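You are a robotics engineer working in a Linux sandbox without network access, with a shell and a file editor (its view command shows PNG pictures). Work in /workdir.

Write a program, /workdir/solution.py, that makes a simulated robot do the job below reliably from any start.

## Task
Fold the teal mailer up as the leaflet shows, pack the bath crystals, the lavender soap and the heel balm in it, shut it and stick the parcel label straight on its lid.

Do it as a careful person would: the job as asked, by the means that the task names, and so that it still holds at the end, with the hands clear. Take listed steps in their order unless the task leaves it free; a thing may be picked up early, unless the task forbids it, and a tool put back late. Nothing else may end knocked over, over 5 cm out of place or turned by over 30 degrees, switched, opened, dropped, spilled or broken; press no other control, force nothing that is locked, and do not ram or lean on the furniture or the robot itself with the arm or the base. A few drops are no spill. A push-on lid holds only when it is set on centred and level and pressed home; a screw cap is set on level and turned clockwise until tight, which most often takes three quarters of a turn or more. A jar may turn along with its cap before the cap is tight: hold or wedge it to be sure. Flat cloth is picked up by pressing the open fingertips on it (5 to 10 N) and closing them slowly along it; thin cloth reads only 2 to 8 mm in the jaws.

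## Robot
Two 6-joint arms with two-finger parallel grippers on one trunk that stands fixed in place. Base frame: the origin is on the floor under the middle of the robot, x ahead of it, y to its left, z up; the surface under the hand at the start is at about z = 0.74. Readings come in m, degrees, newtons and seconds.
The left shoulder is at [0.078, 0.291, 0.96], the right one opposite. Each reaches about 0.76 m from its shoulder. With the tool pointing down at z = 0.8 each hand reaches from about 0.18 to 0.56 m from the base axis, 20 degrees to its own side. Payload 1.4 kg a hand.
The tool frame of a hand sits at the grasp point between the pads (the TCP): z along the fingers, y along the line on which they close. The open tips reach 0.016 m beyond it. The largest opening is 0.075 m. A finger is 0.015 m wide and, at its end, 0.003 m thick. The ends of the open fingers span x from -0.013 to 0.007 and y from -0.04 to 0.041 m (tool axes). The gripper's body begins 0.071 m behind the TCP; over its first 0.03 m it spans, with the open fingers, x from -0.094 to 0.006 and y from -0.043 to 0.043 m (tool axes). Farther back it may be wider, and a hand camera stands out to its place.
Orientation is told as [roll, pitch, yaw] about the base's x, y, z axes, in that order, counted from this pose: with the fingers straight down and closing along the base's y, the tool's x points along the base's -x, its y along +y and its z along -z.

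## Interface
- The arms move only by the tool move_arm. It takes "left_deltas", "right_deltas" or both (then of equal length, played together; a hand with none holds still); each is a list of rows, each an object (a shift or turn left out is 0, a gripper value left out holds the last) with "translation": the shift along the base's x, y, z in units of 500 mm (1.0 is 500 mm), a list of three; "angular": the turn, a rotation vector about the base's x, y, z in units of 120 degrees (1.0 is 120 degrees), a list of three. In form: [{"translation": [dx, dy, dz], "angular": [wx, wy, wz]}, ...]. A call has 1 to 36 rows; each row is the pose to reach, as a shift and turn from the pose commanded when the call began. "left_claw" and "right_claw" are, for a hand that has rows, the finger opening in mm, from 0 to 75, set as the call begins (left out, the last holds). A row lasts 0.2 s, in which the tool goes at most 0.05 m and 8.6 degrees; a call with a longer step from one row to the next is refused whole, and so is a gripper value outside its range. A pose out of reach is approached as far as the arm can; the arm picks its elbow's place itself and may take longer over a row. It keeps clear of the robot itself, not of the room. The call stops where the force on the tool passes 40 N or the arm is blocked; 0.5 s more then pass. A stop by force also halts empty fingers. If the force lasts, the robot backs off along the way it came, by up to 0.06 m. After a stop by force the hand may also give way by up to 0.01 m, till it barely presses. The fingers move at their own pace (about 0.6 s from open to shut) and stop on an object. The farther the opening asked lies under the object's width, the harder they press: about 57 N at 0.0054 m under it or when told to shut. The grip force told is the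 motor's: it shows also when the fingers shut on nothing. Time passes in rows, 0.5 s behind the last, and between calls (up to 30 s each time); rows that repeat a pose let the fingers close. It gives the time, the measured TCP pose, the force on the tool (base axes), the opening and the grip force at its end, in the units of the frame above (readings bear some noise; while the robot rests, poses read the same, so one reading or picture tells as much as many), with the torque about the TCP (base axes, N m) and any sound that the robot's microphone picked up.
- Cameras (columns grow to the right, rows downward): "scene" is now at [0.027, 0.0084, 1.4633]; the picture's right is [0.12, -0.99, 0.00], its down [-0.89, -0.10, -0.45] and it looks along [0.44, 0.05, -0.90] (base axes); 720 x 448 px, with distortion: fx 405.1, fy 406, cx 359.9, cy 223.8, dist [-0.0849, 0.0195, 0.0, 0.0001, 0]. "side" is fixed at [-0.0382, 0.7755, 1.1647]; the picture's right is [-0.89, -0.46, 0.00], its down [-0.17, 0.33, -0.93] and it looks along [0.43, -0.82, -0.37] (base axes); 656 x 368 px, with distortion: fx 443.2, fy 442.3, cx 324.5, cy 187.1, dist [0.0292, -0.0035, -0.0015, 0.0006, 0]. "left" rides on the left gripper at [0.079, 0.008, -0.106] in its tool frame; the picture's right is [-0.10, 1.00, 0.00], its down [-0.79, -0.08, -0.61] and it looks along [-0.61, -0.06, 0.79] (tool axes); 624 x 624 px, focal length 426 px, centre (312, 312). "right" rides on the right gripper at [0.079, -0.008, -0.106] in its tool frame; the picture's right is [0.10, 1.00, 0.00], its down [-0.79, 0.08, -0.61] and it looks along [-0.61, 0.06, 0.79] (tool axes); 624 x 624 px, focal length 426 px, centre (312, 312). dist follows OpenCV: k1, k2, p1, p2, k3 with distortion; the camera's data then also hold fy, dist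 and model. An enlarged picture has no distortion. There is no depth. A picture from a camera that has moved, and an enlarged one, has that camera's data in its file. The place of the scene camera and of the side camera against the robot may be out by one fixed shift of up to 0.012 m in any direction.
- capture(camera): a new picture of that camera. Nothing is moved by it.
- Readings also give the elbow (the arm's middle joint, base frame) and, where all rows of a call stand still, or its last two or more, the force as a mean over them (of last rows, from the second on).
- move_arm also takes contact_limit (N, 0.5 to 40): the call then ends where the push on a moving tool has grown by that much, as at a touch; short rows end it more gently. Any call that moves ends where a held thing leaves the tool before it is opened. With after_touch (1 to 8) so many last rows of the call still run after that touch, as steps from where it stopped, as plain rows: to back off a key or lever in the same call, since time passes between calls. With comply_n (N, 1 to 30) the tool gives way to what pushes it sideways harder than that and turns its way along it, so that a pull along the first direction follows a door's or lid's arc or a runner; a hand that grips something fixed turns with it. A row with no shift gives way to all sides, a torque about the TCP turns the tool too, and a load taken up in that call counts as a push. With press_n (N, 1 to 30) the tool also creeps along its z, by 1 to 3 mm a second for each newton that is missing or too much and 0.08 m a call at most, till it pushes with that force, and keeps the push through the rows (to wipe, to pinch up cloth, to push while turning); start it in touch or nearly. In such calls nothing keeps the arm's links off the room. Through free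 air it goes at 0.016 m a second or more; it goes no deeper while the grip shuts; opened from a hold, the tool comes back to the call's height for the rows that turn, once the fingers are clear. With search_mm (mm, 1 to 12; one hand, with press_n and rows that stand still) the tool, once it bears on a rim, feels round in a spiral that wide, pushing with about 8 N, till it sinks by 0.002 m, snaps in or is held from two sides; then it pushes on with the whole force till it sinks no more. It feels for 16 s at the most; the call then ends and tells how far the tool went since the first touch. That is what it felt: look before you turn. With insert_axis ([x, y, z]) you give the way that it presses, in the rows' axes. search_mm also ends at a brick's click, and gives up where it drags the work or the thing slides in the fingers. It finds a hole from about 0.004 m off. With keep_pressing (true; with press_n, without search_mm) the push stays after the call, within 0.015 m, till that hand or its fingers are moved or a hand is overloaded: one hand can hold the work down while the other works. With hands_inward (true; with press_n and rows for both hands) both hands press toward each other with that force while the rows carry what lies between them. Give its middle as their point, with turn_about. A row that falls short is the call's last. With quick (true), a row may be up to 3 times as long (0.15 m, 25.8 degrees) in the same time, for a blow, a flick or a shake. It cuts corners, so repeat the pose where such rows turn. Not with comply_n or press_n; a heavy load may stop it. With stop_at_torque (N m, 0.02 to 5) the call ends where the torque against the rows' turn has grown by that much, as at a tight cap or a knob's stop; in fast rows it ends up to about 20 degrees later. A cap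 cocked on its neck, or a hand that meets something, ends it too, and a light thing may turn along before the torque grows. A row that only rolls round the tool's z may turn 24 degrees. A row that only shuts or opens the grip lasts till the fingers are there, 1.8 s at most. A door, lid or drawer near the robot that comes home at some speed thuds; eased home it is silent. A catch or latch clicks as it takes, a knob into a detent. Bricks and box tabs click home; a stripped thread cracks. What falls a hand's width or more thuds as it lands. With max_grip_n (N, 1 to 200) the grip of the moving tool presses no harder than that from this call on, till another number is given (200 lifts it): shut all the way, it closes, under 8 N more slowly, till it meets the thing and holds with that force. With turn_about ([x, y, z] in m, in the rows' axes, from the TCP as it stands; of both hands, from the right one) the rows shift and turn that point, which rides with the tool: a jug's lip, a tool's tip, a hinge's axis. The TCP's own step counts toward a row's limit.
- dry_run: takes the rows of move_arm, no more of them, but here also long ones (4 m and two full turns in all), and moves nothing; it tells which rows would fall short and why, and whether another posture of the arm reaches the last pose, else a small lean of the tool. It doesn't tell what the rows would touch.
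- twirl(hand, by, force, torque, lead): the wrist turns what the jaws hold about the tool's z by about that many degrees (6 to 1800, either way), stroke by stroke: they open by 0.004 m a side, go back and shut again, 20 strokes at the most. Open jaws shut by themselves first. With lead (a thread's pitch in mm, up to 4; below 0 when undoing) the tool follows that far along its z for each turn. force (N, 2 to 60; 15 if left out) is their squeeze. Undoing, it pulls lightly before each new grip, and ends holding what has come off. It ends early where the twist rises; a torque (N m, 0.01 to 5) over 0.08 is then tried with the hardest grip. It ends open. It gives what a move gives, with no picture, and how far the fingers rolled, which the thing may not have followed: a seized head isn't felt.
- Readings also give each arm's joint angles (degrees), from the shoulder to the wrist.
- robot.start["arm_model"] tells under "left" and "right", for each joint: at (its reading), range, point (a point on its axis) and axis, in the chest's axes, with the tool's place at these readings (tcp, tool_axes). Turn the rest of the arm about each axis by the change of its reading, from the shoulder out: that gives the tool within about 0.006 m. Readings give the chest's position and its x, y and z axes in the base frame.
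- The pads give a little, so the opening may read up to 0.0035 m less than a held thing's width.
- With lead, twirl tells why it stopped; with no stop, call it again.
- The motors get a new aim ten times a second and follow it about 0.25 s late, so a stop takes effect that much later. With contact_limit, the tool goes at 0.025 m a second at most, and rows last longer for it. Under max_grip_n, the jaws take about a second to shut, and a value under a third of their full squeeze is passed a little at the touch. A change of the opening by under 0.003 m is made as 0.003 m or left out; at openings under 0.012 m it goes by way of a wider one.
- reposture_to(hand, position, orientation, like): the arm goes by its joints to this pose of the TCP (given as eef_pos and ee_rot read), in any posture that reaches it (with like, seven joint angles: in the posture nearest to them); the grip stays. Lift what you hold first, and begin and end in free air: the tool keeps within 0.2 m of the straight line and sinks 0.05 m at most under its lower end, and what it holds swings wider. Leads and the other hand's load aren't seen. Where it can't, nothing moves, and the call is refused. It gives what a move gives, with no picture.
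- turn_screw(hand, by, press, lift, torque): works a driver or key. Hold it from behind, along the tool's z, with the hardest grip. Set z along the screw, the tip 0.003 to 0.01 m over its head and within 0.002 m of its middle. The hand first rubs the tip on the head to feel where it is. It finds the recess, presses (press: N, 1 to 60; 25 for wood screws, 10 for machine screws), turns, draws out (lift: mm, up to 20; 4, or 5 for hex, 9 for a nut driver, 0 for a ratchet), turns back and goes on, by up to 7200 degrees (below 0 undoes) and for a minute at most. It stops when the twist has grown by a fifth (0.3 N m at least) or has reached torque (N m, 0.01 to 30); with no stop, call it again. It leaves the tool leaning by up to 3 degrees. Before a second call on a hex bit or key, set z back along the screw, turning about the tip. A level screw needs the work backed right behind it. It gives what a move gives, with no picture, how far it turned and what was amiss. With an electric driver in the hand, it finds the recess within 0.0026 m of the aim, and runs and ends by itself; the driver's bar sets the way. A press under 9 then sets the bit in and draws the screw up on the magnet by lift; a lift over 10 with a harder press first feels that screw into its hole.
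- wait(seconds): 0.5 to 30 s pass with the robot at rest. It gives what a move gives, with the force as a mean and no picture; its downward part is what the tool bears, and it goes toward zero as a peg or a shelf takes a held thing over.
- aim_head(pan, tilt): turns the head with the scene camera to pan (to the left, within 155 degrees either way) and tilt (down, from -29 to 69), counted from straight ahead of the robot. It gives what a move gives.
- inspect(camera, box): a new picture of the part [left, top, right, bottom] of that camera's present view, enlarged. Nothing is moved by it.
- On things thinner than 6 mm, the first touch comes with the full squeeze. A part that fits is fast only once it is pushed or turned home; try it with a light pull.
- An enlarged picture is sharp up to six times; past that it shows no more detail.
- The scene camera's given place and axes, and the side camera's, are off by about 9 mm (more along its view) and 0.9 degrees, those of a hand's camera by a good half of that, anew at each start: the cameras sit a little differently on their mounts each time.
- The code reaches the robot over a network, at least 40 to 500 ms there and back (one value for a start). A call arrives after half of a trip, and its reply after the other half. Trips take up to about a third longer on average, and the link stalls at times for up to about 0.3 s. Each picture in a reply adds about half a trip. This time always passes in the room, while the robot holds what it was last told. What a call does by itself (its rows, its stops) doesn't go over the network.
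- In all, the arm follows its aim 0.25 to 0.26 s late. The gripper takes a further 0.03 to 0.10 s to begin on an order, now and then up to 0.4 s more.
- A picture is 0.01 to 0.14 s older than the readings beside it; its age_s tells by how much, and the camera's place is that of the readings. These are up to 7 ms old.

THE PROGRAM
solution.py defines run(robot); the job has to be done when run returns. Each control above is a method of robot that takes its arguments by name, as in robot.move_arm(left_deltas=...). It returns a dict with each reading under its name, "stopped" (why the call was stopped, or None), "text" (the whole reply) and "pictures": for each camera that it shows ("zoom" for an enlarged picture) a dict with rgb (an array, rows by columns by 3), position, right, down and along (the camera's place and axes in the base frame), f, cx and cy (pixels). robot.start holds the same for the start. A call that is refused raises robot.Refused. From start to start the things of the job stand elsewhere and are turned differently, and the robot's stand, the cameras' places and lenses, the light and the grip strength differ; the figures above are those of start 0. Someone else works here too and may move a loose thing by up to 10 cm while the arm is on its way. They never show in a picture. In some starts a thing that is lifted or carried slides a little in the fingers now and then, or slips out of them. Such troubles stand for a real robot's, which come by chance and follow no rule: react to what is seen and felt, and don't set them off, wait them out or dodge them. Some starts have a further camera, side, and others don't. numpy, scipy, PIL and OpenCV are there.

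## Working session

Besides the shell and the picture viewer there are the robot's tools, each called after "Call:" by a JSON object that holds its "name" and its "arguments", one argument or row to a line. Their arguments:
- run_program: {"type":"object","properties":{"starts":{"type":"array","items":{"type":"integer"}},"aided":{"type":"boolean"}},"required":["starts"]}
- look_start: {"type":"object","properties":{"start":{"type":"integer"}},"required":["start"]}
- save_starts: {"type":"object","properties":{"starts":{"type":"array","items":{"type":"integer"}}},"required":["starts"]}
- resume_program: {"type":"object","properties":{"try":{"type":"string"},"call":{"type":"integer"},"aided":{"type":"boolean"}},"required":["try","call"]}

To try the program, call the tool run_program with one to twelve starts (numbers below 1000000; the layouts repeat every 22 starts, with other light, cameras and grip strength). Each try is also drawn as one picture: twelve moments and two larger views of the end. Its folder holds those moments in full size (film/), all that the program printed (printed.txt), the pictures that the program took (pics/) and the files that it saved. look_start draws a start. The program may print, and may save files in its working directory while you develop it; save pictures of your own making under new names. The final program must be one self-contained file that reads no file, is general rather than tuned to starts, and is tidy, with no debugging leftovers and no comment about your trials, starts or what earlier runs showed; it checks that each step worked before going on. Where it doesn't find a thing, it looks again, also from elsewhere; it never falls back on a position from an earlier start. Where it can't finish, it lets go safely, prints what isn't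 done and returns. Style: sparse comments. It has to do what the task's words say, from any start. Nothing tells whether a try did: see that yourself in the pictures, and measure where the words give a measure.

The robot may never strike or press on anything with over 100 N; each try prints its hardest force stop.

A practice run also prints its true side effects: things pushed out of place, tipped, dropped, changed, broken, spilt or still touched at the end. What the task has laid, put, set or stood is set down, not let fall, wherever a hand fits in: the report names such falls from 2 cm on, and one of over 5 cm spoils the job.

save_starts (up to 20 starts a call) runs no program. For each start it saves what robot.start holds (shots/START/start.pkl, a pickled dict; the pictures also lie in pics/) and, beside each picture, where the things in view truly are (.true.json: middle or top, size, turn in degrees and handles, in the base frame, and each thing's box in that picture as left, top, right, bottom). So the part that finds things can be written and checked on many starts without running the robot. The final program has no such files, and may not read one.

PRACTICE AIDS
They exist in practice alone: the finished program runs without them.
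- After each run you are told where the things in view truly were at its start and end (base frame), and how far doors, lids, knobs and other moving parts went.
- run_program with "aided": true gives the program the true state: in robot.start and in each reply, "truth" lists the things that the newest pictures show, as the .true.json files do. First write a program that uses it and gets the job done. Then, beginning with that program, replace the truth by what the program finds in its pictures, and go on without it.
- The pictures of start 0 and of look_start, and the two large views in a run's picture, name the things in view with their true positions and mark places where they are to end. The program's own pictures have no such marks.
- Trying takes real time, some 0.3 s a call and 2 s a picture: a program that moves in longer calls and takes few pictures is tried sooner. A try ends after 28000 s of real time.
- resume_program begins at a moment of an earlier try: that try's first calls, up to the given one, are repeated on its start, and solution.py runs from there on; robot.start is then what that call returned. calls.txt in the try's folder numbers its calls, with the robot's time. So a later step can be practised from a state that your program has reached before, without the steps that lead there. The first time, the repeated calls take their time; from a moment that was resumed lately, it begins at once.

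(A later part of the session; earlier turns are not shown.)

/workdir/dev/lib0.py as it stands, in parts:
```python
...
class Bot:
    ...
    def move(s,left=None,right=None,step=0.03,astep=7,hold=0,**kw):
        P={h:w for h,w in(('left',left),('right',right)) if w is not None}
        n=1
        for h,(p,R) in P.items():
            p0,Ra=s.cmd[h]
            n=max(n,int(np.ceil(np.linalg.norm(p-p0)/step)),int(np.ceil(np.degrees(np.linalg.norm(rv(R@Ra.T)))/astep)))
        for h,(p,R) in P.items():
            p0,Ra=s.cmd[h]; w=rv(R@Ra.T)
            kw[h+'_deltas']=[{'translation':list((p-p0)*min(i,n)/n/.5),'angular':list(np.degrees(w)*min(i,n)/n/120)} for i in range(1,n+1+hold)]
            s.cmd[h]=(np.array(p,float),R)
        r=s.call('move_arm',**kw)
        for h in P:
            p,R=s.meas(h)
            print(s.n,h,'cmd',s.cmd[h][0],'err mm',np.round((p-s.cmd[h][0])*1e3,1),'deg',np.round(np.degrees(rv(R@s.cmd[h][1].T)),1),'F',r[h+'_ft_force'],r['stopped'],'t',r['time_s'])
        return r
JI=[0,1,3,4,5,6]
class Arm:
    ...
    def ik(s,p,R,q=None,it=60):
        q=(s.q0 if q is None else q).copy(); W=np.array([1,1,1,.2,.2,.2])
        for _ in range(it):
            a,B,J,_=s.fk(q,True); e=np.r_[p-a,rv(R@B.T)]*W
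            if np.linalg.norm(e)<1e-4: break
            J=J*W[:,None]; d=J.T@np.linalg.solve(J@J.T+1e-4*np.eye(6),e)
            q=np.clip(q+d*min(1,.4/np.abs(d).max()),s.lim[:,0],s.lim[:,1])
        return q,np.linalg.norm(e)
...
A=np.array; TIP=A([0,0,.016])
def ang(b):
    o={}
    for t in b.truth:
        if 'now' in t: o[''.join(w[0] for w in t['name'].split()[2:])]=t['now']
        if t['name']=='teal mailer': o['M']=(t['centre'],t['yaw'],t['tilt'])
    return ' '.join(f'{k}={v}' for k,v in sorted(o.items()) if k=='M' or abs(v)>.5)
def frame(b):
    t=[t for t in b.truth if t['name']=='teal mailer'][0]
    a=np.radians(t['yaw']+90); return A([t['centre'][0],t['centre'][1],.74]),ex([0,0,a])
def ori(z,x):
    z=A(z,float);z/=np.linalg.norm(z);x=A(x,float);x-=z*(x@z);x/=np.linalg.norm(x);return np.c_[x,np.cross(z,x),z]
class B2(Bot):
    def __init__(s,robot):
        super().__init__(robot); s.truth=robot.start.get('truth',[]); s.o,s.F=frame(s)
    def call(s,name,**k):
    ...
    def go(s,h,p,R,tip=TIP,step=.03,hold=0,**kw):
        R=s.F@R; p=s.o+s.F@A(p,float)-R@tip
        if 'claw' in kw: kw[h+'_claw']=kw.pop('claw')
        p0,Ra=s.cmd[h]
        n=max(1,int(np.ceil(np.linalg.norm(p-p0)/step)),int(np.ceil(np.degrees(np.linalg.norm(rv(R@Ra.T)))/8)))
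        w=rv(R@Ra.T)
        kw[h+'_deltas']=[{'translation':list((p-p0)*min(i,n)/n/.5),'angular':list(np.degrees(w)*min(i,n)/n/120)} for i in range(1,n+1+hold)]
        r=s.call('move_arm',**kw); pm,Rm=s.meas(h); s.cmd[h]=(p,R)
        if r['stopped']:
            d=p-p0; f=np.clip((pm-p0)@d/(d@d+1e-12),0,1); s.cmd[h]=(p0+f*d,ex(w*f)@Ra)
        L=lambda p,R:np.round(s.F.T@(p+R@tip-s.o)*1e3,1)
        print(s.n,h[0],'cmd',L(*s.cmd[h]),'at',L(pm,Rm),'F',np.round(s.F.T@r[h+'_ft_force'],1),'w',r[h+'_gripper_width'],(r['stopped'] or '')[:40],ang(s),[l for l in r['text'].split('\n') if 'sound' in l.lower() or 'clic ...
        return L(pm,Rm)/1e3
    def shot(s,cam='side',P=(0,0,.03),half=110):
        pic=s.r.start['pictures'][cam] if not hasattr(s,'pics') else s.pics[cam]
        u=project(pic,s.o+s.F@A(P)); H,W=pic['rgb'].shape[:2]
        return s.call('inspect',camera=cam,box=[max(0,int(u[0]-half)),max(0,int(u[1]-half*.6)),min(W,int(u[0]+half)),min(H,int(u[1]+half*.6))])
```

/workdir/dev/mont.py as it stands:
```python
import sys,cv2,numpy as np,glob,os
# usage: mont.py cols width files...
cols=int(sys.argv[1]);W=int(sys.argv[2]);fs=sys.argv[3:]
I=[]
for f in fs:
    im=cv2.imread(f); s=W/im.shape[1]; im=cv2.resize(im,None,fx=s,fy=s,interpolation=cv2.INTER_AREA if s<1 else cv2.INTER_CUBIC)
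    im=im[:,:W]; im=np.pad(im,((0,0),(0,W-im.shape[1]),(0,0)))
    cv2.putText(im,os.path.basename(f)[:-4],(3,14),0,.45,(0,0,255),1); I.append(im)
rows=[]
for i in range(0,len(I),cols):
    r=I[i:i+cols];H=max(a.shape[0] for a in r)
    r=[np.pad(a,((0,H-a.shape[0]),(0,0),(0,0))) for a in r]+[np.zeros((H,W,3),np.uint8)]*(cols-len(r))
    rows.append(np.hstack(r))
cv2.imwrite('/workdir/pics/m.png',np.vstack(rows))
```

Call:
{"name": "run_program", "arguments": {
  "starts": [0],
  "aided": true
}}

```text
start 0: the program ran to its end; ended at 31 s after 20 calls; force stops 0; side effects: none; picture: runs/007_start0/film.png
truly, at the start (base frame, m): teal mailer middle [0.345, 0.034, 0.741], turned -94.0 degrees; bath crystals middle [0.48, 0.276, 0.748], turned -140.0 degrees; teal mailer inside top [0.349, 0.034, 0.743], turned -94.0 degrees; lavender soap middle [0.407, 0.4, 0.748], turned 60.0 degrees; heel balm middle [0.299, -0.25, 0.748], turned -10.0 degrees; parcel label middle [0.506, -0.308, 0.815], turned -117.0 degrees; teal mailer right front ear middle [0.249, -0.081, 0.741], turned to -0.0 degrees (shut 90.0, open 0.0); teal mailer right outer wall middle [0.338, -0.096, 0.741], turned to -0.0 degrees (shut 90.0, open 0.0); teal mailer right wall top middle [0.335, -0.13, 0.741], turned to 0.0 degrees (shut 90.0, open 0.0); teal mailer front wall middle [0.255, 0.04, 0.741], turned to 0.0 degrees (shut 90.0, open 0.0); teal mailer left front ear middle [0.264, 0.161, 0.741], turned to -0.0 degrees (shut 90.0, open 0.0); teal mailer left outer wall middle [0.353, 0.164, 0.741], turned to -0.0 degrees (shut 90.0, open 0.0); teal mailer right inner wall middle [0.333, -0.165, 0.741], turned to 0.0 degrees (shut 90.0, open 0.0); teal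 mailer left wall top middle [0.356, 0.199, 0.741], turned to 0.0 degrees (shut 90.0, open 0.0); teal mailer left inner wall middle [0.358, 0.233, 0.741], turned to 0.0 degrees (shut 90.0, open 0.0); teal mailer right back ear middle [0.427, -0.092, 0.741], turned to 0.0 degrees (shut 90.0, open 0.0)
truly, at the end (base frame, m): teal mailer middle [0.345, 0.031, 0.742], turned -93.0 degrees; bath crystals middle [0.48, 0.276, 0.748], turned -140.0 degrees; teal mailer inside top [0.349, 0.031, 0.743], turned -93.0 degrees; lavender soap middle [0.407, 0.4, 0.748], turned 60.0 degrees; heel balm middle [0.299, -0.25, 0.748], turned -10.0 degrees; parcel label middle [0.506, -0.308, 0.815], turned -117.0 degrees; teal mailer left inner wall middle [0.356, 0.23, 0.742], turned to -0.0 degrees (shut 90.0, open 0.0); teal mailer left wall top middle [0.354, 0.196, 0.742], turned to -0.0 degrees (shut 90.0, open 0.0); teal mailer left outer wall middle [0.353, 0.161, 0.742], turned to 0.0 degrees (shut 90.0, open 0.0); teal mailer left back ear middle [0.441, 0.147, 0.742], turned to 0.0 degrees (shut 90.0, open 0.0); teal mailer left front ear middle [0.263, 0.157, 0.742], turned to 0.0 degrees (shut 90.0, open 0.0); teal mailer left lid wing middle [0.531, 0.132, 0.742], turned to 0.0 degrees (shut 90.0, open 0.0); teal mailer front wall middle [0.255, 0.036, 0.742], turned to 0.0 degrees (shut 90.0, open 0.0); teal mailer right outer wall middle [0.338, -0.098, 0.742], turned to 0.0 degrees (shut 90.0, open 0.0); teal mailer back wall middle [0.436, 0.026, 0.742], turned to -0.0 degrees (shut 90.0, open 0.0); teal mailer right front ear middle [0.25, -0.085, 0.742], turned to 0.0 degrees (shut 90.0, open 0.0)
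truly, parts that move: teal mailer right front ear turns from 90 (shut) to 0 (open) degrees: -0 at the start, -0 to -0 on the way, 0 at the end; teal mailer right outer wall turns from 90 (shut) to 0 (open) degrees: -0 at the start, -0 to -0 on the way, 0 at the end; teal mailer right wall top turns from 90 (shut) to 0 (open) degrees: 0 at the start, 0 to 0 on the way, 0 at the end; teal mailer front wall turns from 90 (shut) to 0 (open) degrees: 0 at the start, 0 to 0 on the way, 0 at the end; teal mailer left front ear turns from 90 (shut) to 0 (open) degrees: -0 at the start, -0 to -0 on the way, 0 at the end; teal mailer left outer wall turns from 90 (shut) to 0 (open) degrees: -0 at the start, -0 to -0 on the way, 0 at the end; teal mailer right inner wall turns from 90 (shut) to 0 (open) degrees: 0 at the start, 0 to 0 on the way, 0 at the end; teal mailer left wall top turns from 90 (shut) to 0 (open) degrees: 0 at the start, 0 to 0 on the way, -0 at the end
1 r cmd [ -0. -30. 150.] at [ -9.3 -41.5 168.6] F [0.3 0.3 0.9] w 0.0  M=([0.345, 0.034, 0.741], -94.0, 0) []
2 l cmd [ -0. 245. 100.] at [ -5.5 244.5 101.8] F [-1.7 -0.3 -0.6] w 0.0  M=([0.345, 0.034, 0.741], -94.0, 0) []
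3 r cmd [-0. 50. 20.] at [ -7.  -35.3 153.6] F [1.2 0.4 0.4] w 0.0  M=([0.345, 0.034, 0.741], -94.0, 0) []
4 r cmd [ -0.  50. -20.] at [ -6.  -33.3 114.6] F [0.4 0.  0.5] w 0.0  M=([0.345, 0.034, 0.741], -94.0, 0) []
5 r cmd [ -0.   50.  102.6] at [ -8.6 -36.3 222.6] F [-0.4 -0.5 -1.7] w 0.0  M=([0.345, 0.034, 0.741], -94.0, 0) []
6 l cmd [ -0. 242.  20.] at [  2.  245.1  23. ] F [-1.7 -0.3 -0.2] w 0.0  M=([0.345, 0.034, 0.741], -94.0, 0) []
7 l cmd [ -0.  242.   -0.7] at [  2.2 245.6  -0.8] F [ 0.3 -0.4  1. ] w 0.0 stopped in row 8 (left hand): the force  M=([0.345, 0.034, 0.741], -94.0, 0) []
8 l cmd [ -0.  242.   -4.8] at [  2.6 245.5  -1.1] F [-0.5  0.3  1.9] w 0.0  M=([0.345, 0.034, 0.741], -94.0, 0) []
10 l cmd [  0.  220.   -4.8] at [  5.3 239.6  -1.2] F [1.2 6.4 6.7] w 0.0  M=([0.345, 0.034, 0.741], -94.0, 0) []
11 l cmd [  0.  218.   11.2] at [  3.9 225.1   5.5] F [ 1.2  0.2 -1.3] w 0.0  M=([0.345, 0.031, 0.742], -93.0, 0) []
13 l cmd [  0.  210.   29.2] at [  2.3 217.4  23.2] F [ 0.2  1.  -0.6] w 0.0  M=([0.345, 0.031, 0.742], -93.0, 0) []
15 l cmd [ -0.  170.   29.2] at [  1.5 176.7  25. ] F [ 1.   0.6 -0.4] w 0.0  M=([0.345, 0.031, 0.742], -93.0, 0) []
17 l cmd [  0.  140.   29.2] at [  0.3 146.5  24.7] F [ 1.3 -0.4 -1.6] w 0.0  M=([0.345, 0.031, 0.742], -93.0, 0) []
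19 l cmd [ -0.  250.   29.2] at [  1.4 251.9  30.3] F [-0.8 -0.8 -0.6] w 0.0  M=([0.345, 0.031, 0.742], -93.0, 0) []
M=([0.345, 0.031, 0.742], -93.0, 0)
```

```bash
cd /workdir; python3 - <<'E'
s=open('dev/lib0.py').read()
s=s.replace("""        p0,Ra=s.cmd[h]
        n=max(1,int(np.ceil(np.linalg.norm(p-p0)/step))""","""        p0,Ra=s.cmd[h]
        q,e=s.arm[h].ik(p,R,np.radians(A(s.last[h+'_joint angles'])[JI]))
        if e>.002: print('IK FAIL',np.degrees(q).round(),e); raise SystemExit
        n=max(1,int(np.ceil(np.linalg.norm(p-p0)/step))""")
s=s.replace("s.o,s.F=frame(s)","s.o,s.F=frame(s); s.arm={h:Arm(robot.start,h) for h in s.cmd}")
s=s.replace("[l for l in r['text'].split('\\n') if 'sound' in l.lower() or 'click' in l]","*[l for l in r['text'].split('\\n') if not l.startswith(('left_','right_','time_s','chest','head','left joints','right joints','stopped'))]")
open('dev/lib0.py','w').write(s)
E
cat dev/lib0.py > solution.py; cat >> solution.py <<'E'
def run(robot):
    b=B2(robot)
    Rr=ori([0.2,.4,-1],[-1,0,0])
    b.go('right',[0,-.03,.15],Rr,claw=0)
    Rl=ori([0,-.5,-1],[-1,0,0])
    b.go('left',[0,.245,.1],Rl,claw=0)
    b.go('right',[0,.05,.02],Rr)
    p=b.go('right',[0,.05,-.02],Rr,contact_limit=4,step=.005)
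    b.go('right',[0,.05,p[2]-.015],Rr)
    b.go('left',[0,.232,.02],Rl)
    p=b.go('left',[0,.232,-.02],Rl,contact_limit=3,step=.005); z=p[2]
    b.shot(P=(0,.2,.02),half=70)
    b.go('left',[0,.215,z+.001],Rl,step=.005)
    b.go('left',[0,.213,z+.014],Rl,step=.003)
    b.shot(P=(0,.2,.02),half=70)
    b.go('left',[0,.21,z+.03],Rl,step=.003)
    b.shot(P=(0,.2,.02),half=70)
    b.go('left',[0,.17,z+.03],Rl,step=.005)
    b.shot(P=(0,.2,.02),half=110)
    b.go('left',[0,.14,z+.03],Rl,step=.005)
    b.shot(P=(0,.2,.02),half=110)
    b.go('left',[0,.25,z+.03],Rl,step=.01)
    b.shot(P=(0,.2,.02),half=110); print(ang(b))
E
```

```text
(no output)
```

Call:
{"name": "run_program", "arguments": {
  "starts": [0],
  "aided": true
}}

```text
start 0: the program ran to its end; ended at 28 s after 19 calls; force stops 0; side effects: gift box is still touched; picture: runs/008_start0/film.png
truly, at the start (base frame, m): teal mailer middle [0.345, 0.034, 0.741], turned -94.0 degrees; bath crystals middle [0.48, 0.276, 0.748], turned -140.0 degrees; teal mailer inside top [0.349, 0.034, 0.743], turned -94.0 degrees; lavender soap middle [0.407, 0.4, 0.748], turned 60.0 degrees; heel balm middle [0.299, -0.25, 0.748], turned -10.0 degrees; parcel label middle [0.506, -0.308, 0.815], turned -117.0 degrees; teal mailer right front ear middle [0.249, -0.081, 0.741], turned to -0.0 degrees (shut 90.0, open 0.0); teal mailer right outer wall middle [0.338, -0.096, 0.741], turned to -0.0 degrees (shut 90.0, open 0.0); teal mailer right wall top middle [0.335, -0.13, 0.741], turned to 0.0 degrees (shut 90.0, open 0.0); teal mailer front wall middle [0.255, 0.04, 0.741], turned to 0.0 degrees (shut 90.0, open 0.0); teal mailer left front ear middle [0.264, 0.161, 0.741], turned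 to -0.0 degrees (shut 90.0, open 0.0); teal mailer left outer wall middle [0.353, 0.164, 0.741], turned to -0.0 degrees (shut 90.0, open 0.0); teal mailer right inner wall middle [0.333, -0.165, 0.741], turned to 0.0 degrees (shut 90.0, open 0.0); teal mailer left wall top middle [0.356, 0.199, 0.741], turned to 0.0 degrees (shut 90.0, open 0.0); teal mailer left inner wall middle [0.358, 0.233, 0.741], turned to 0.0 degrees (shut 90.0, open 0.0); teal mailer right back ear middle [0.427, -0.092, 0.741], turned to 0.0 degrees (shut 90.0, open 0.0)
truly, at the end (base frame, m): teal mailer middle [0.347, 0.035, 0.741], turned -94.0 degrees; bath crystals middle [0.48, 0.276, 0.748], turned -140.0 degrees; teal mailer inside top [0.351, 0.035, 0.743], turned -94.0 degrees; lavender soap middle [0.407, 0.4, 0.748], turned 60.0 degrees; heel balm middle [0.299, -0.25, 0.748], turned -10.0 degrees; parcel label middle [0.506, -0.308, 0.815], turned -117.0 degrees; teal mailer left inner wall middle [0.36, 0.234, 0.742], turned to -0.0 degrees (shut 90.0, open 0.0); teal mailer left outer wall middle [0.356, 0.165, 0.742], turned to 0.0 degrees (shut 90.0, open 0.0); teal mailer front wall middle [0.257, 0.041, 0.742], turned to 0.0 degrees (shut 90.0, open 0.0); teal mailer left wall top middle [0.358, 0.2, 0.742], turned to -0.0 degrees (shut 90.0, open 0.0); teal mailer back wall middle [0.438, 0.029, 0.741], turned to -0.0 degrees (shut 90.0, open 0.0); teal mailer left front ear middle [0.266, 0.162, 0.742], turned to 0.0 degrees (shut 90.0, open 0.0); teal mailer left back ear middle [0.444, 0.15, 0.742], turned to 0.0 degrees (shut 90.0, open 0.0); teal mailer right outer wall middle [0.339, -0.095, 0.741], turned to -0.0 degrees (shut 90.0, open 0.0); teal mailer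 right front ear middle [0.25, -0.08, 0.742], turned to 0.0 degrees (shut 90.0, open 0.0); teal mailer lid middle [0.526, 0.023, 0.741], turned to 0.0 degrees (shut 90.0, open 0.0)
truly, parts that move: teal mailer right front ear turns from 90 (shut) to 0 (open) degrees: -0 at the start, -0 to -0 on the way, 0 at the end; teal mailer right outer wall turns from 90 (shut) to 0 (open) degrees: -0 at the start, -0 to -0 on the way, -0 at the end; teal mailer right wall top turns from 90 (shut) to 0 (open) degrees: 0 at the start, 0 to 0 on the way, 0 at the end; teal mailer front wall turns from 90 (shut) to 0 (open) degrees: 0 at the start, 0 to 0 on the way, 0 at the end; teal mailer left front ear turns from 90 (shut) to 0 (open) degrees: -0 at the start, -0 to -0 on the way, 0 at the end; teal mailer left outer wall turns from 90 (shut) to 0 (open) degrees: -0 at the start, -0 to -0 on the way, 0 at the end; teal mailer right inner wall turns from 90 (shut) to 0 (open) degrees: 0 at the start, 0 to 0 on the way, 0 at the end; teal mailer left wall top turns from 90 (shut) to 0 (open) degrees: 0 at the start, 0 to 0 on the way, -0 at the end
1 r cmd [ -0. -30. 150.] at [  2.8 -30.7 155.2] F [-0.   0.3  1. ] w 0.0  M=([0.345, 0.034, 0.741], -94.0, 0)
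2 l cmd [ -0. 245. 100.] at [ -5.1 244.3 101.8] F [-1.8 -0.3 -0.8] w 0.0  M=([0.345, 0.034, 0.741], -94.0, 0)
3 r cmd [-0. 50. 20.] at [-1.3 44.5 21.9] F [-0.3 -1.3  0.6] w 0.0  M=([0.345, 0.034, 0.741], -94.0, 0)
4 r cmd [-0.  50.   5.8] at [ 0.9 48.9  5.8] F [-0.4  0.2  0.4] w 0.0 stopped in row 7 (right hand): the force M=([0.346, 0.035, 0.741], -94.0, 0)
5 r cmd [-0.  50.  -9.2] at [ 1.8 51.1  5.3] F [-2.3 -2.8  4.8] w 0.0  M=([0.347, 0.037, 0.741], -94.0, 0)
6 l cmd [ -0. 232.  20.] at [ -0.2 235.   25.5] F [-0.6  0.5  0.9] w 0.0  M=([0.347, 0.037, 0.741], -94.0, 0)
7 l cmd [ -0.  232.   -0.8] at [ -1.5 234.2  -0.9] F [-0.4 -0.8  0.9] w 0.0 stopped in row 8 (left hand): the force  M=([0.347, 0.037, 0.741], -94.0, 0)
9 l cmd [ -0.  215.    0.1] at [ -0.  232.1  -0.8] F [0.7 6.2 3.8] w 0.0  M=([0.347, 0.037, 0.741], -94.0, 0)
10 l cmd [  0.  213.   13.1] at [ -1.  218.3   7. ] F [ 0.7 -0.2 -0.6] w 0.0  M=([0.347, 0.035, 0.741], -94.0, 0)
12 l cmd [  0.  210.   29.1] at [ -3.  215.3  22.9] F [ 1.2  0.6 -0.8] w 0.0  M=([0.347, 0.035, 0.741], -94.0, 0)
14 l cmd [ -0.  170.   29.1] at [ -3.2 175.5  25.4] F [ 1.   0.8 -1.3] w 0.0  M=([0.347, 0.035, 0.741], -94.0, 0)
16 l cmd [  0.  140.   29.1] at [ -1.8 145.3  25.1] F [ 0.6 -0.9 -1.2] w 0.0  M=([0.347, 0.035, 0.741], -94.0, 0)
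18 l cmd [ -0.  250.   29.1] at [ -1.6 250.2  30.5] F [-2.  -1.7 -0.2] w 0.0  M=([0.347, 0.035, 0.741], -94.0, 0)
M=([0.347, 0.035, 0.741], -94.0, 0)
```

```bash
cd /workdir; d=$(ls -d runs/*|tail -1)/pics; python3 dev/mont.py 3 500 $(ls $d/*zoom.png|head -3)
```

```text
(no output)
```

View /workdir/pics/m.png

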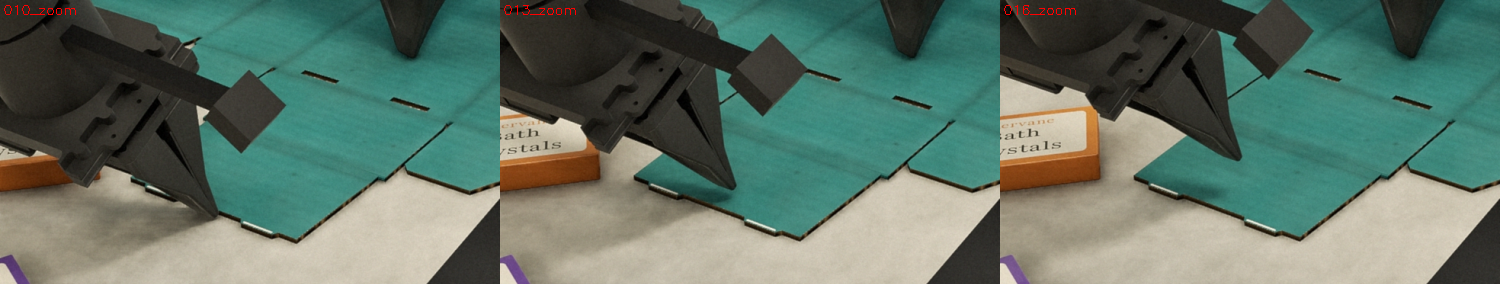

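```bash
cd /workdir; cat dev/lib0.py > solution.py; cat >> solution.py <<'E'
def run(robot):
    b=B2(robot)
    Rr=ori([0.1,.3,-1],[-1,0,0])
    b.go('right',[0,-.03,.15],Rr,claw=0)
    b.go('right',[0,.0,.02],Rr)
    p=b.go('right',[0,.0,-.02],Rr,contact_limit=4,step=.005)
    b.go('right',[0,.0,p[2]-.03],Rr)
    for tilt,claw in ((-.12,0),(.15,60),(.5,40)):
        b.o,b.F=frame(b)
        Rl=ori([0,-tilt,-1],[-1,0,0]); tip=A([0,claw/2e3 if claw else -.0025,.016])
        go=lambda p,**k:b.go('left',p,Rl,tip=tip,**k)
        go([0,.236,.06],claw=claw)
        go([0,.234,.015])
        p=go([0,.234,-.02],contact_limit=3,step=.005); z=p[2]
        go([0,.215,z+.002],step=.005)
        b.shot(P=(0,.2,.02),half=70)
        go([0,.213,z+.010],step=.002)
        go([0,.213,z+.02],step=.002)
        b.shot(P=(0,.2,.02),half=70)
        go([0,.205,z+.04],step=.003)
        b.shot(P=(0,.2,.02),half=70)
        go([0,.26,z+.04])
E
```

```text
(no output)
```

Call:
{"name": "run_program", "arguments": {
  "starts": [0],
  "aided": true
}}

```text
start 0: the program ran to its end; ended at 52 s after 37 calls; force stops 0; side effects: none; picture: runs/009_start0/film.png
truly, at the start (base frame, m): teal mailer middle [0.345, 0.034, 0.741], turned -94.0 degrees; bath crystals middle [0.48, 0.276, 0.748], turned -140.0 degrees; teal mailer inside top [0.349, 0.034, 0.743], turned -94.0 degrees; lavender soap middle [0.407, 0.4, 0.748], turned 60.0 degrees; heel balm middle [0.299, -0.25, 0.748], turned -10.0 degrees; parcel label middle [0.506, -0.308, 0.815], turned -117.0 degrees; teal mailer right front ear middle [0.249, -0.081, 0.741], turned to -0.0 degrees (shut 90.0, open 0.0); teal mailer right outer wall middle [0.338, -0.096, 0.741], turned to -0.0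 degrees (shut 90.0, open 0.0); teal mailer right wall top middle [0.335, -0.13, 0.741], turned to 0.0 degrees (shut 90.0, open 0.0); teal mailer front wall middle [0.255, 0.04, 0.741], turned to 0.0 degrees (shut 90.0, open 0.0); teal mailer left front ear middle [0.264, 0.161, 0.741], turned to -0.0 degrees (shut 90.0, open 0.0); teal mailer left outer wall middle [0.353, 0.164, 0.741], turned to -0.0 degrees (shut 90.0, open 0.0); teal mailer right inner wall middle [0.333, -0.165, 0.741], turned to 0.0 degrees (shut 90.0, open 0.0); teal mailer left wall top middle [0.356, 0.199, 0.741], turned to 0.0 degrees (shut 90.0, open 0.0); teal mailer left inner wall middle [0.358, 0.233, 0.741], turned to 0.0 degrees (shut 90.0, open 0.0); teal mailer right back ear middle [0.427, -0.092, 0.741], turned to 0.0 degrees (shut 90.0, open 0.0)
truly, at the end (base frame, m): teal mailer middle [0.349, 0.01, 0.742], turned -92.0 degrees; bath crystals middle [0.48, 0.276, 0.748], turned -140.0 degrees; teal mailer inside top [0.353, 0.01, 0.743], turned -92.0 degrees; lavender soap middle [0.407, 0.4, 0.748], turned 60.0 degrees; heel balm middle [0.299, -0.25, 0.748], turned -10.0 degrees; parcel label middle [0.506, -0.308, 0.815], turned -117.0 degrees; teal mailer left inner wall middle [0.355, 0.209, 0.743], turned to 1.3 degrees (shut 90.0, open 0.0); teal mailer back wall middle [0.44, 0.007, 0.742], turned to -0.0 degrees (shut 90.0, open 0.0); teal mailer front wall middle [0.259, 0.012, 0.742], turned to 0.0 degrees (shut 90.0, open 0.0); teal mailer left outer wall middle [0.353, 0.14, 0.742], turned to 0.0 degrees (shut 90.0, open 0.0); teal mailer left wall top middle [0.354, 0.175, 0.742], turned to 1.1 degrees (shut 90.0, open 0.0); teal mailer left back ear middle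 [0.442, 0.128, 0.742], turned to 0.0 degrees (shut 90.0, open 0.0); teal mailer left front ear middle [0.263, 0.134, 0.742], turned to 0.0 degrees (shut 90.0, open 0.0); teal mailer right outer wall middle [0.345, -0.12, 0.742], turned to 0.0 degrees (shut 90.0, open 0.0); teal mailer right back ear middle [0.434, -0.114, 0.742], turned to 0.0 degrees (shut 90.0, open 0.0); teal mailer right front ear middle [0.256, -0.109, 0.742], turned to 0.0 degrees (shut 90.0, open 0.0)
truly, parts that move: teal mailer right front ear turns from 90 (shut) to 0 (open) degrees: -0 at the start, -0 to -0 on the way, 0 at the end; teal mailer right outer wall turns from 90 (shut) to 0 (open) degrees: -0 at the start, -0 to -0 on the way, 0 at the end; teal mailer right wall top turns from 90 (shut) to 0 (open) degrees: 0 at the start, 0 to 0 on the way, -0 at the end; teal mailer front wall turns from 90 (shut) to 0 (open) degrees: 0 at the start, 0 to 0 on the way, 0 at the end; teal mailer left front ear turns from 90 (shut) to 0 (open) degrees: -0 at the start, -0 to -0 on the way, 0 at the end; teal mailer left outer wall turns from 90 (shut) to 0 (open) degrees: -0 at the start, -0 to 2 on the way, 0 at the end; teal mailer right inner wall turns from 90 (shut) to 0 (open) degrees: 0 at the start, 0 to 0 on the way, 0 at the end; teal mailer left wall top turns from 90 (shut) to 0 (open) degrees: 0 at the start, 0 to 1.1 on the way, 1.1 at the end
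d [  0.  213.    9.9] at [ -0.2 217.7   3.5] F [-0.6  1.  -0.7] w 0.0  M=([0.348, 0.031, 0.742], -93.0, 0) low=0.8
11 l cmd [  0.  213.   19.9] at [ -0.7 213.5  14.6] F [ 0.8 -0.1 -1.8] w 0.0  M=([0.348, 0.03, 0.742], -93.0, 0)
13 l cmd [ -0.  205.   39.9] at [ -1.2 206.   34.3] F [ 0.9 -0.3 -1.4] w 0.0  M=([0.348, 0.03, 0.742], -93.0, 0)
15 l cmd [ -0.  260.   39.9] at [  2.9 257.   37.3] F [ 1.3 -0.  -0.8] w 0.0  M=([0.348, 0.03, 0.742], -93.0, 0)
16 l cmd [  0. 236.  60.] at [  3.2 235.   54.5] F [1.2 0.4 0.1] w 0.0598  M=([0.348, 0.03, 0.742], -93.0, 0)
17 l cmd [ -0. 234.  15.] at [  6.1 233.   18.7] F [ 0.4 -0.6  1. ] w 0.0598  M=([0.348, 0.03, 0.742], -93.0, 0)
18 l cmd [ -0.  234.    0.2] at [  6.3 233.7   0.1] F [-0.2 -1.3  1.4] w 0.0598 stopped in row 6 (left hand): the force  M=([0.348, 0.03, 0.742], -93.0, 0)
19 l cmd [ -0.  215.    2.1] at [  4.  218.3   0.7] F [ 0.2  0.  -1. ] w 0.0598  M=([0.348, 0.021, 0.742], -92.0, 0)
21 l cmd [  0.  213.   10.1] at [  2.  217.7   2.9] F [-0.7  1.  -0.6] w 0.0598  M=([0.348, 0.021, 0.742], -92.0, 0) low=0.8
22 l cmd [  0.  213.   20.1] at [  1.9 216.4  13.5] F [ 0.7 -1.  -1.3] w 0.0598  M=([0.348, 0.02, 0.742], -92.0, 0) low=0.8
24 l cmd [ -0.  205.   40.1] at [  1.8 208.   33.3] F [-1.8  0.9 -0.2] w 0.0598  M=([0.348, 0.02, 0.742], -92.0, 0) low=0.8
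26 l cmd [ -0.  260.   40.1] at [  7.9 258.3  35.8] F [ 0.8 -0.8 -1.3] w 0.0598  M=([0.348, 0.02, 0.742], -92.0, 0) low=0.8
27 l cmd [ -0. 236.  60.] at [  1.6 234.1  54. ] F [-1.3 -0.8 -0.3] w 0.0398  M=([0.348, 0.02, 0.742], -92.0, 0) low=0.8
28 l cmd [  0. 234.  15.] at [  8.8 234.   18.5] F [-0.   0.9 -0.5] w 0.0398  M=([0.348, 0.02, 0.742], -92.0, 0) low=0.8
29 l cmd [  0. 234.   0.] at [  9.7 234.5   0.1] F [ 0.4 -0.3  1.8] w 0.0398 stopped in row 7 (left hand): the force  M=([0.348, 0.02, 0.742], -92.0, 0) low=0.8
30 l cmd [ -0.  215.    2.1] at [ 11.4 219.8   0.2] F [1.2 0.9 0.6] w 0.0398  M=([0.349, 0.012, 0.742], -92.0, 0) low=0.8
32 l cmd [  0.  213.   10.1] at [ 10.5 217.2   4.4] F [ 1.3 -0.5 -0.1] w 0.0398  M=([0.349, 0.01, 0.742], -92.0, 0) low=2.0 lwt=0.6
33 l cmd [  0.  213.   20.1] at [  7.4 215.9  13.9] F [ 1.7  1.3 -1.6] w 0.0398  M=([0.349, 0.01, 0.742], -92.0, 0) liw=1.3 lwt=1.1
35 l cmd [  0.  205.   40.1] at [  6.1 209.   33.6] F [-0.2 -0.2 -0.7] w 0.0398  M=([0.349, 0.01, 0.742], -92.0, 0) liw=1.3 lwt=1.1
37 l cmd [ -0.  260.   40.1] at [  9.9 260.3  40. ] F [-1.8 -0.6 -0.2] w 0.0398  M=([0.349, 0.01, 0.742], -92.0, 0) liw=1.3 lwt=1.1
```

```bash
cd /workdir; d=$(ls -d runs/*|tail -1)/pics; python3 dev/mont.py 3 450 $(ls $d/*zoom.png)
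```

```text
(no output)
```

View /workdir/pics/m.png

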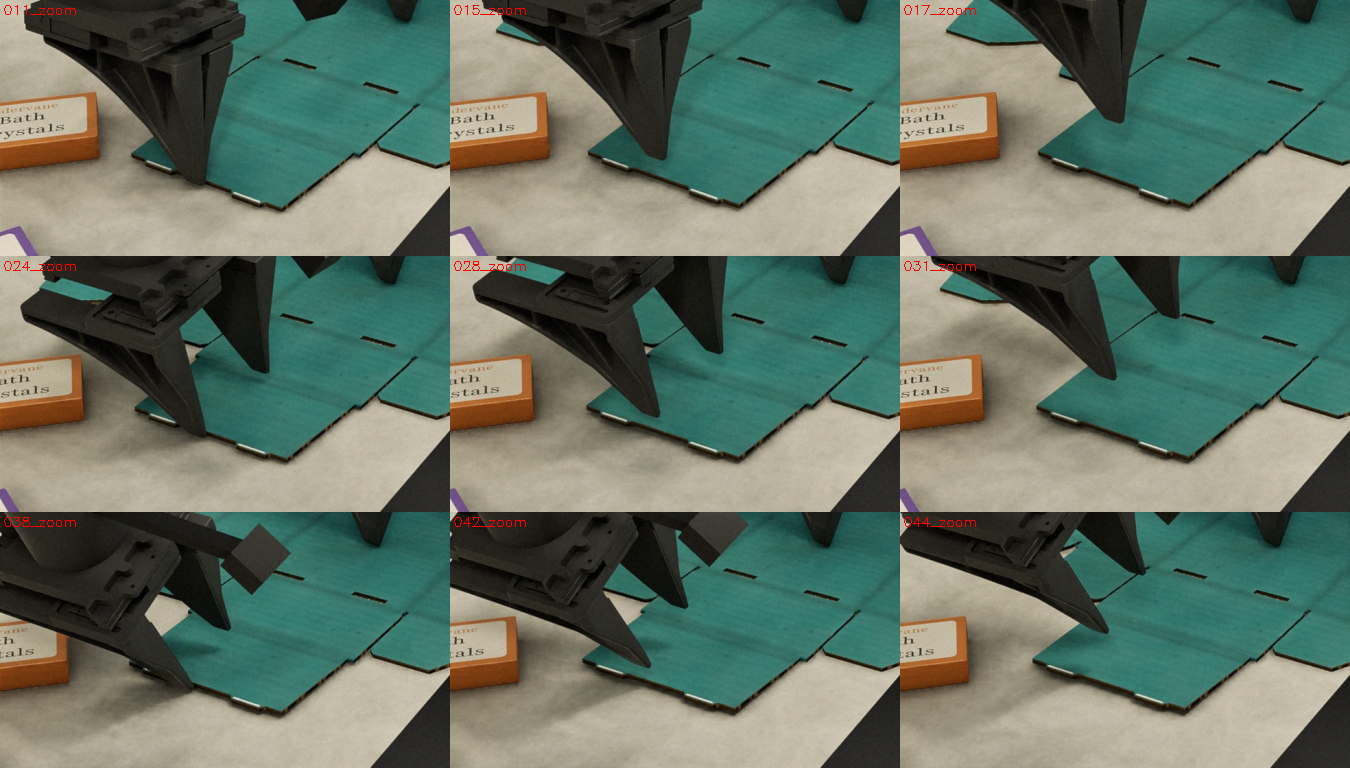

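```bash
cd /workdir; d=$(ls -d runs/*|tail -1); head -9 $d/printed.txt
```

```text
1 r cmd [ -0. -30. 150.] at [  2.6 -30.1 155.7] F [0.4 0.7 1. ] w 0.0  M=([0.345, 0.034, 0.741], -94.0, 0)
2 r cmd [ 0.  0. 20.] at [ 4.2  0.2 27.4] F [ 0.3 -0.2  0.9] w 0.0  M=([0.345, 0.034, 0.741], -94.0, 0)
3 r cmd [0.  0.  5.1] at [4.3 1.  5.2] F [ 1.  -1.2  1.6] w 0.0 stopped in row 8 (right hand): the force M=([0.346, 0.034, 0.741], -94.0, 0)
4 r cmd [  0.    0.  -24.8] at [6.9 7.  3.5] F [-1.9 -4.5 10. ] w 0.0  M=([0.348, 0.04, 0.741], -94.0, 0)
5 l cmd [ -0. 236.  60.] at [  2.6 229.9  65. ] F [-1.2  0.1  0.1] w 0.0  M=([0.348, 0.04, 0.741], -94.0, 0)
6 l cmd [ -0. 234.  15.] at [  2.8 230.2  19.5] F [ 0.5 -0.2  0.3] w 0.0  M=([0.348, 0.04, 0.741], -94.0, 0)
7 l cmd [ -0.  234.   -0.1] at [  3.  230.6  -0.1] F [0.4 0.  0.9] w 0.0 stopped in row 7 (left hand): the force  M=([0.348, 0.04, 0.741], -94.0, 0)
8 l cmd [ -0.  215.    1.9] at [  1.7 221.1   1.2] F [-0.2  2.1  0.3] w 0.0  M=([0.348, 0.034, 0.742], -93.0, 0)
10 l cmd [  0.  213.    9.9] at [ -0.2 217.7   3.5] F [-0.6  1.  -0.7] w 0.0  M=([0.348, 0.031, 0.742], -93.0, 0) low=0.8
```

```bash
cd /workdir; python3 - <<'E'
s=open('dev/lib0.py').read()
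s=s.replace("""'w',r[h+'_gripper_width'],""","""'w',r[h+'_gripper_width'],'oF',np.round(s.F.T@r[('left' if h=='right' else 'right')+'_ft_force']),""")
open('dev/lib0.py','w').write(s)
E
cat dev/lib0.py > solution.py; cat >> solution.py <<'E'
def run(robot):
    b=B2(robot)
    Rr=ori([0.1,.1,-1],[-1,0,0])
    b.go('right',[0,-.03,.15],Rr,claw=0)
    b.go('right',[0,.0,.02],Rr)
    p=b.go('right',[0,.0,-.02],Rr,contact_limit=4,step=.005)
    b.go('right',[0,.0,p[2]],Rr,press_n=15,keep_pressing=True,hold=8)
    for tilt,claw in ((.1,60),(.5,40)):
        b.o,b.F=frame(b)
        Rl=ori([0,-tilt,-1],[-1,0,0]); tip=A([0,claw/2e3 if claw else -.0025,.016])
        go=lambda p,**k:b.go('left',p,Rl,tip=tip,**k)
        go([0,.238,.06],claw=claw)
        go([0,.238,.015])
        p=go([0,.238,-.02],contact_limit=3,step=.005); z=p[2]
        go([0,.212,z+.001],step=.005)
        b.shot(P=(0,.2,.02),half=70)
        go([0,.21,z+.010],step=.002)
        go([0,.21,z+.02],step=.002)
        b.shot(P=(0,.2,.02),half=70)
        go([0,.205,z+.04],step=.003)
        b.shot(P=(0,.2,.02),half=70)
        go([0,.26,z+.04])
E
```

```text
(no output)
```

Call:
{"name": "run_program", "arguments": {
  "starts": [0],
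  "aided": true
}}

```text
start 0: the program ran to its end; ended at 39 s after 26 calls; force stops 0; side effects: gift box is still touched; picture: runs/010_start0/film.png
truly, at the start (base frame, m): teal mailer middle [0.345, 0.034, 0.741], turned -94.0 degrees; bath crystals middle [0.48, 0.276, 0.748], turned -140.0 degrees; teal mailer inside top [0.349, 0.034, 0.743], turned -94.0 degrees; lavender soap middle [0.407, 0.4, 0.748], turned 60.0 degrees; heel balm middle [0.299, -0.25, 0.748], turned -10.0 degrees; parcel label middle [0.506, -0.308, 0.815], turned -117.0 degrees; teal mailer right front ear middle [0.249, -0.081, 0.741], turned to -0.0 degrees (shut 90.0, open 0.0); teal mailer right outer wall middle [0.338, -0.096, 0.741], turned to -0.0 degrees (shut 90.0, open 0.0); teal mailer right wall top middle [0.335, -0.13, 0.741], turned to 0.0 degrees (shut 90.0, open 0.0); teal mailer front wall middle [0.255, 0.04, 0.741], turned to 0.0 degrees (shut 90.0, open 0.0); teal mailer left front ear middle [0.264, 0.161, 0.741], turned to -0.0 degrees (shut 90.0, open 0.0); teal mailer left outer wall middle [0.353, 0.164, 0.741], turned to -0.0 degrees (shut 90.0, open 0.0); teal mailer right inner wall middle [0.333, -0.165, 0.741], turned to 0.0 degrees (shut 90.0, open 0.0); teal mailer left wall top middle [0.356, 0.199, 0.741], turned to 0.0 degrees (shut 90.0, open 0.0); teal mailer left inner wall middle [0.358, 0.233, 0.741], turned to 0.0 degrees (shut 90.0, open 0.0); teal mailer right back ear middle [0.427, -0.092, 0.741], turned to 0.0 degrees (shut 90.0, open 0.0)
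truly, at the end (base frame, m): teal mailer middle [0.346, 0.034, 0.741], turned -94.0 degrees; bath crystals middle [0.48, 0.276, 0.748], turned -140.0 degrees; teal mailer inside top [0.35, 0.034, 0.743], turned -94.0 degrees; lavender soap middle [0.407, 0.4, 0.748], turned 60.0 degrees; heel balm middle [0.299, -0.25, 0.748], turned -10.0 degrees; parcel label middle [0.506, -0.308, 0.815], turned -117.0 degrees; teal mailer left inner wall middle [0.358, 0.233, 0.742], turned to 0.4 degrees (shut 90.0, open 0.0); teal mailer back wall middle [0.436, 0.029, 0.741], turned to 0.0 degrees (shut 90.0, open 0.0); teal mailer front wall middle [0.256, 0.04, 0.741], turned to 0.0 degrees (shut 90.0, open 0.0); teal mailer left wall top middle [0.356, 0.199, 0.742], turned to 0.2 degrees (shut 90.0, open 0.0); teal mailer right outer wall middle [0.338, -0.095, 0.741], turned to 0.0 degrees (shut 90.0, open 0.0); teal mailer left outer wall middle [0.354, 0.164, 0.742], turned to 0.0 degrees (shut 90.0, open 0.0); teal mailer right back ear middle [0.427, -0.092, 0.741], turned to 0.0 degrees (shut 90.0, open 0.0); teal mailer left back ear middle [0.442, 0.15, 0.741], turned to 0.0 degrees (shut 90.0, open 0.0); teal mailer right front ear middle [0.249, -0.081, 0.742], turned to 0.0 degrees (shut 90.0, open 0.0); teal mailer left front ear middle [0.264, 0.161, 0.741], turned to 0.0 degrees (shut 90.0, open 0.0)
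truly, parts that move: teal mailer right front ear turns from 90 (shut) to 0 (open) degrees: -0 at the start, -0 to -0 on the way, 0 at the end; teal mailer right outer wall turns from 90 (shut) to 0 (open) degrees: -0 at the start, -0 to -0 on the way, 0 at the end; teal mailer right wall top turns from 90 (shut) to 0 (open) degrees: 0 at the start, 0 to 0 on the way, -0 at the end; teal mailer front wall turns from 90 (shut) to 0 (open) degrees: 0 at the start, 0 to 0 on the way, 0 at the end; teal mailer left front ear turns from 90 (shut) to 0 (open) degrees: -0 at the start, -0 to -0 on the way, 0 at the end; teal mailer left outer wall turns from 90 (shut) to 0 (open) degrees: -0 at the start, -0 to 8.5 on the way, 0 at the end; teal mailer right inner wall turns from 90 (shut) to 0 (open) degrees: 0 at the start, 0 to 0 on the way, 0 at the end; teal mailer left wall top turns from 90 (shut) to 0 (open) degrees: 0 at the start, -0.2 to 7.3 on the way, 0.2 at the end
] w 0.0 oF [-0. -0. -1.] stopped in row 8 (right hand): the force M=([0.345, 0.034, 0.741], -94.0, 0)
4 r cmd [0.  0.  5.2] at [3.3 2.1 3.3] F [-2.3 -4.8 11.9] w 0.0 oF [ 0.  0. -1.]  M=([0.345, 0.034, 0.741], -94.0, 0)
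5 l cmd [  0. 238.  60.] at [  2.2 239.4  66.2] F [ 0.  -0.5  0.5] w 0.0601 oF [-3. -6. 12.]  M=([0.346, 0.034, 0.741], -94.0, 0)
6 l cmd [  0. 238.  15.] at [  3.8 239.   20.9] F [ 0.3 -0.8 -0.3] w 0.0601 oF [-2. -5. 14.]  M=([0.346, 0.034, 0.741], -94.0, 0)
7 l cmd [  0.  238.   -0.4] at [  3.8 239.1  -0.1] F [-0.   0.3  1. ] w 0.0601 oF [-2. -6. 14.] stopped in row 7 (left hand): the force  M=([0.346, 0.034, 0.741], -94.0, 0)
8 l cmd [  0.  212.    0.9] at [  2.7 226.2   0.9] F [0.1 3.3 0. ] w 0.0603 oF [-1. -6. 14.]  M=([0.346, 0.034, 0.741], -94.0, 0)
10 l cmd [  0.  210.    9.9] at [  2.3 226.1   4.1] F [-0.6  3.3 -0.7] w 0.0603 oF [-3. -6. 14.]  M=([0.346, 0.034, 0.741], -94.0, 0) low=1.4
11 l cmd [  0.  210.   19.9] at [  2.5 225.8  13.7] F [ 0.3  3.6 -1.1] w 0.0603 oF [-2. -6. 14.]  M=([0.346, 0.034, 0.741], -94.0, 0) liw=1.8 low=3.6 lwt=2.1
13 l cmd [ -0.  205.   39.9] at [  2.6 220.9  35.6] F [-0.2  3.2 -1.6] w 0.0603 oF [-2. -5. 15.]  M=([0.346, 0.034, 0.741], -94.0, 0) liw=6.7 low=8.5 lwt=7.3
15 l cmd [ -0.  260.   39.9] at [  6.4 261.8  37.5] F [ 0.8 -0.5 -0.2] w 0.0601 oF [-4. -7. 17.]  M=([0.346, 0.034, 0.741], -94.0, 0)
16 l cmd [  0. 238.  60.] at [  1.8 239.3  57.7] F [-1.3  0.   0.1] w 0.04 oF [-2. -5. 15.]  M=([0.346, 0.034, 0.741], -94.0, 0)
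17 l cmd [  0. 238.  15.] at [  5.8 240.3  19. ] F [0.8 0.5 0.2] w 0.04 oF [-2. -5. 15.]  M=([0.346, 0.034, 0.741], -94.0, 0)
18 l cmd [  0.  238.   -0.4] at [  5.4 240.4  -0.1] F [-0.6  0.2  1.3] w 0.04 oF [-3. -5. 15.] stopped in row 6 (left hand): the force  M=([0.346, 0.034, 0.741], -94.0, 0)
19 l cmd [  0.  212.    0.9] at [  6.2 227.   -0.1] F [-0.5  4.8  3.8] w 0.0403 oF [-3. -5. 16.]  M=([0.346, 0.034, 0.741], -94.0, 0)
21 l cmd [  0.  210.    9.9] at [  5.5 226.7   4.4] F [ 1.3  4.5 -1.3] w 0.0403 oF [-3. -5. 14.]  M=([0.346, 0.034, 0.741], -94.0, 0) low=1.4
22 l cmd [  0.  210.   19.9] at [  5.2 226.6  11.7] F [ 0.6  3.3 -1.5] w 0.0403 oF [-2. -7. 16.]  M=([0.346, 0.034, 0.741], -94.0, 0) liw=1.7 low=3.1 lwt=1.9
24 l cmd [ -0.  205.   39.9] at [  0.1 210.8  32.8] F [ 1.2 -0.3 -1.4] w 0.04 oF [-3. -6. 15.]  M=([0.346, 0.034, 0.741], -94.0, 0)
26 l cmd [ -0.  260.   39.9] at [  2.3 262.   42. ] F [-2.  -0.5  0.9] w 0.04 oF [-2. -6. 15.]  M=([0.346, 0.034, 0.741], -94.0, 0)
```

```bash
cd /workdir; d=$(ls -d runs/*|tail -1); head -6 $d/printed.txt; python3 dev/mont.py 3 450 $(ls $d/pics/*zoom.png)
```

```text
1 r cmd [ -0. -30. 150.] at [ -3.5 -34.2 151.1] F [-2.  -1.8 -0.4] w 0.0 oF [-1.  0.  0.]  M=([0.345, 0.034, 0.741], -94.0, 0)
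2 r cmd [ 0.  0. 20.] at [ 3.2  1.5 27.7] F [0.7 0.2 0.8] w 0.0 oF [ 0. -0. -0.]  M=([0.345, 0.034, 0.741], -94.0, 0)
3 r cmd [0.  0.  5.2] at [3.4 2.  5.2] F [ 1.1 -1.   2.1] w 0.0 oF [-0. -0. -1.] stopped in row 8 (right hand): the force M=([0.345, 0.034, 0.741], -94.0, 0)
4 r cmd [0.  0.  5.2] at [3.3 2.1 3.3] F [-2.3 -4.8 11.9] w 0.0 oF [ 0.  0. -1.]  M=([0.345, 0.034, 0.741], -94.0, 0)
5 l cmd [  0. 238.  60.] at [  2.2 239.4  66.2] F [ 0.  -0.5  0.5] w 0.0601 oF [-3. -6. 12.]  M=([0.346, 0.034, 0.741], -94.0, 0)
6 l cmd [  0. 238.  15.] at [  3.8 239.   20.9] F [ 0.3 -0.8 -0.3] w 0.0601 oF [-2. -5. 14.]  M=([0.346, 0.034, 0.741], -94.0, 0)
```

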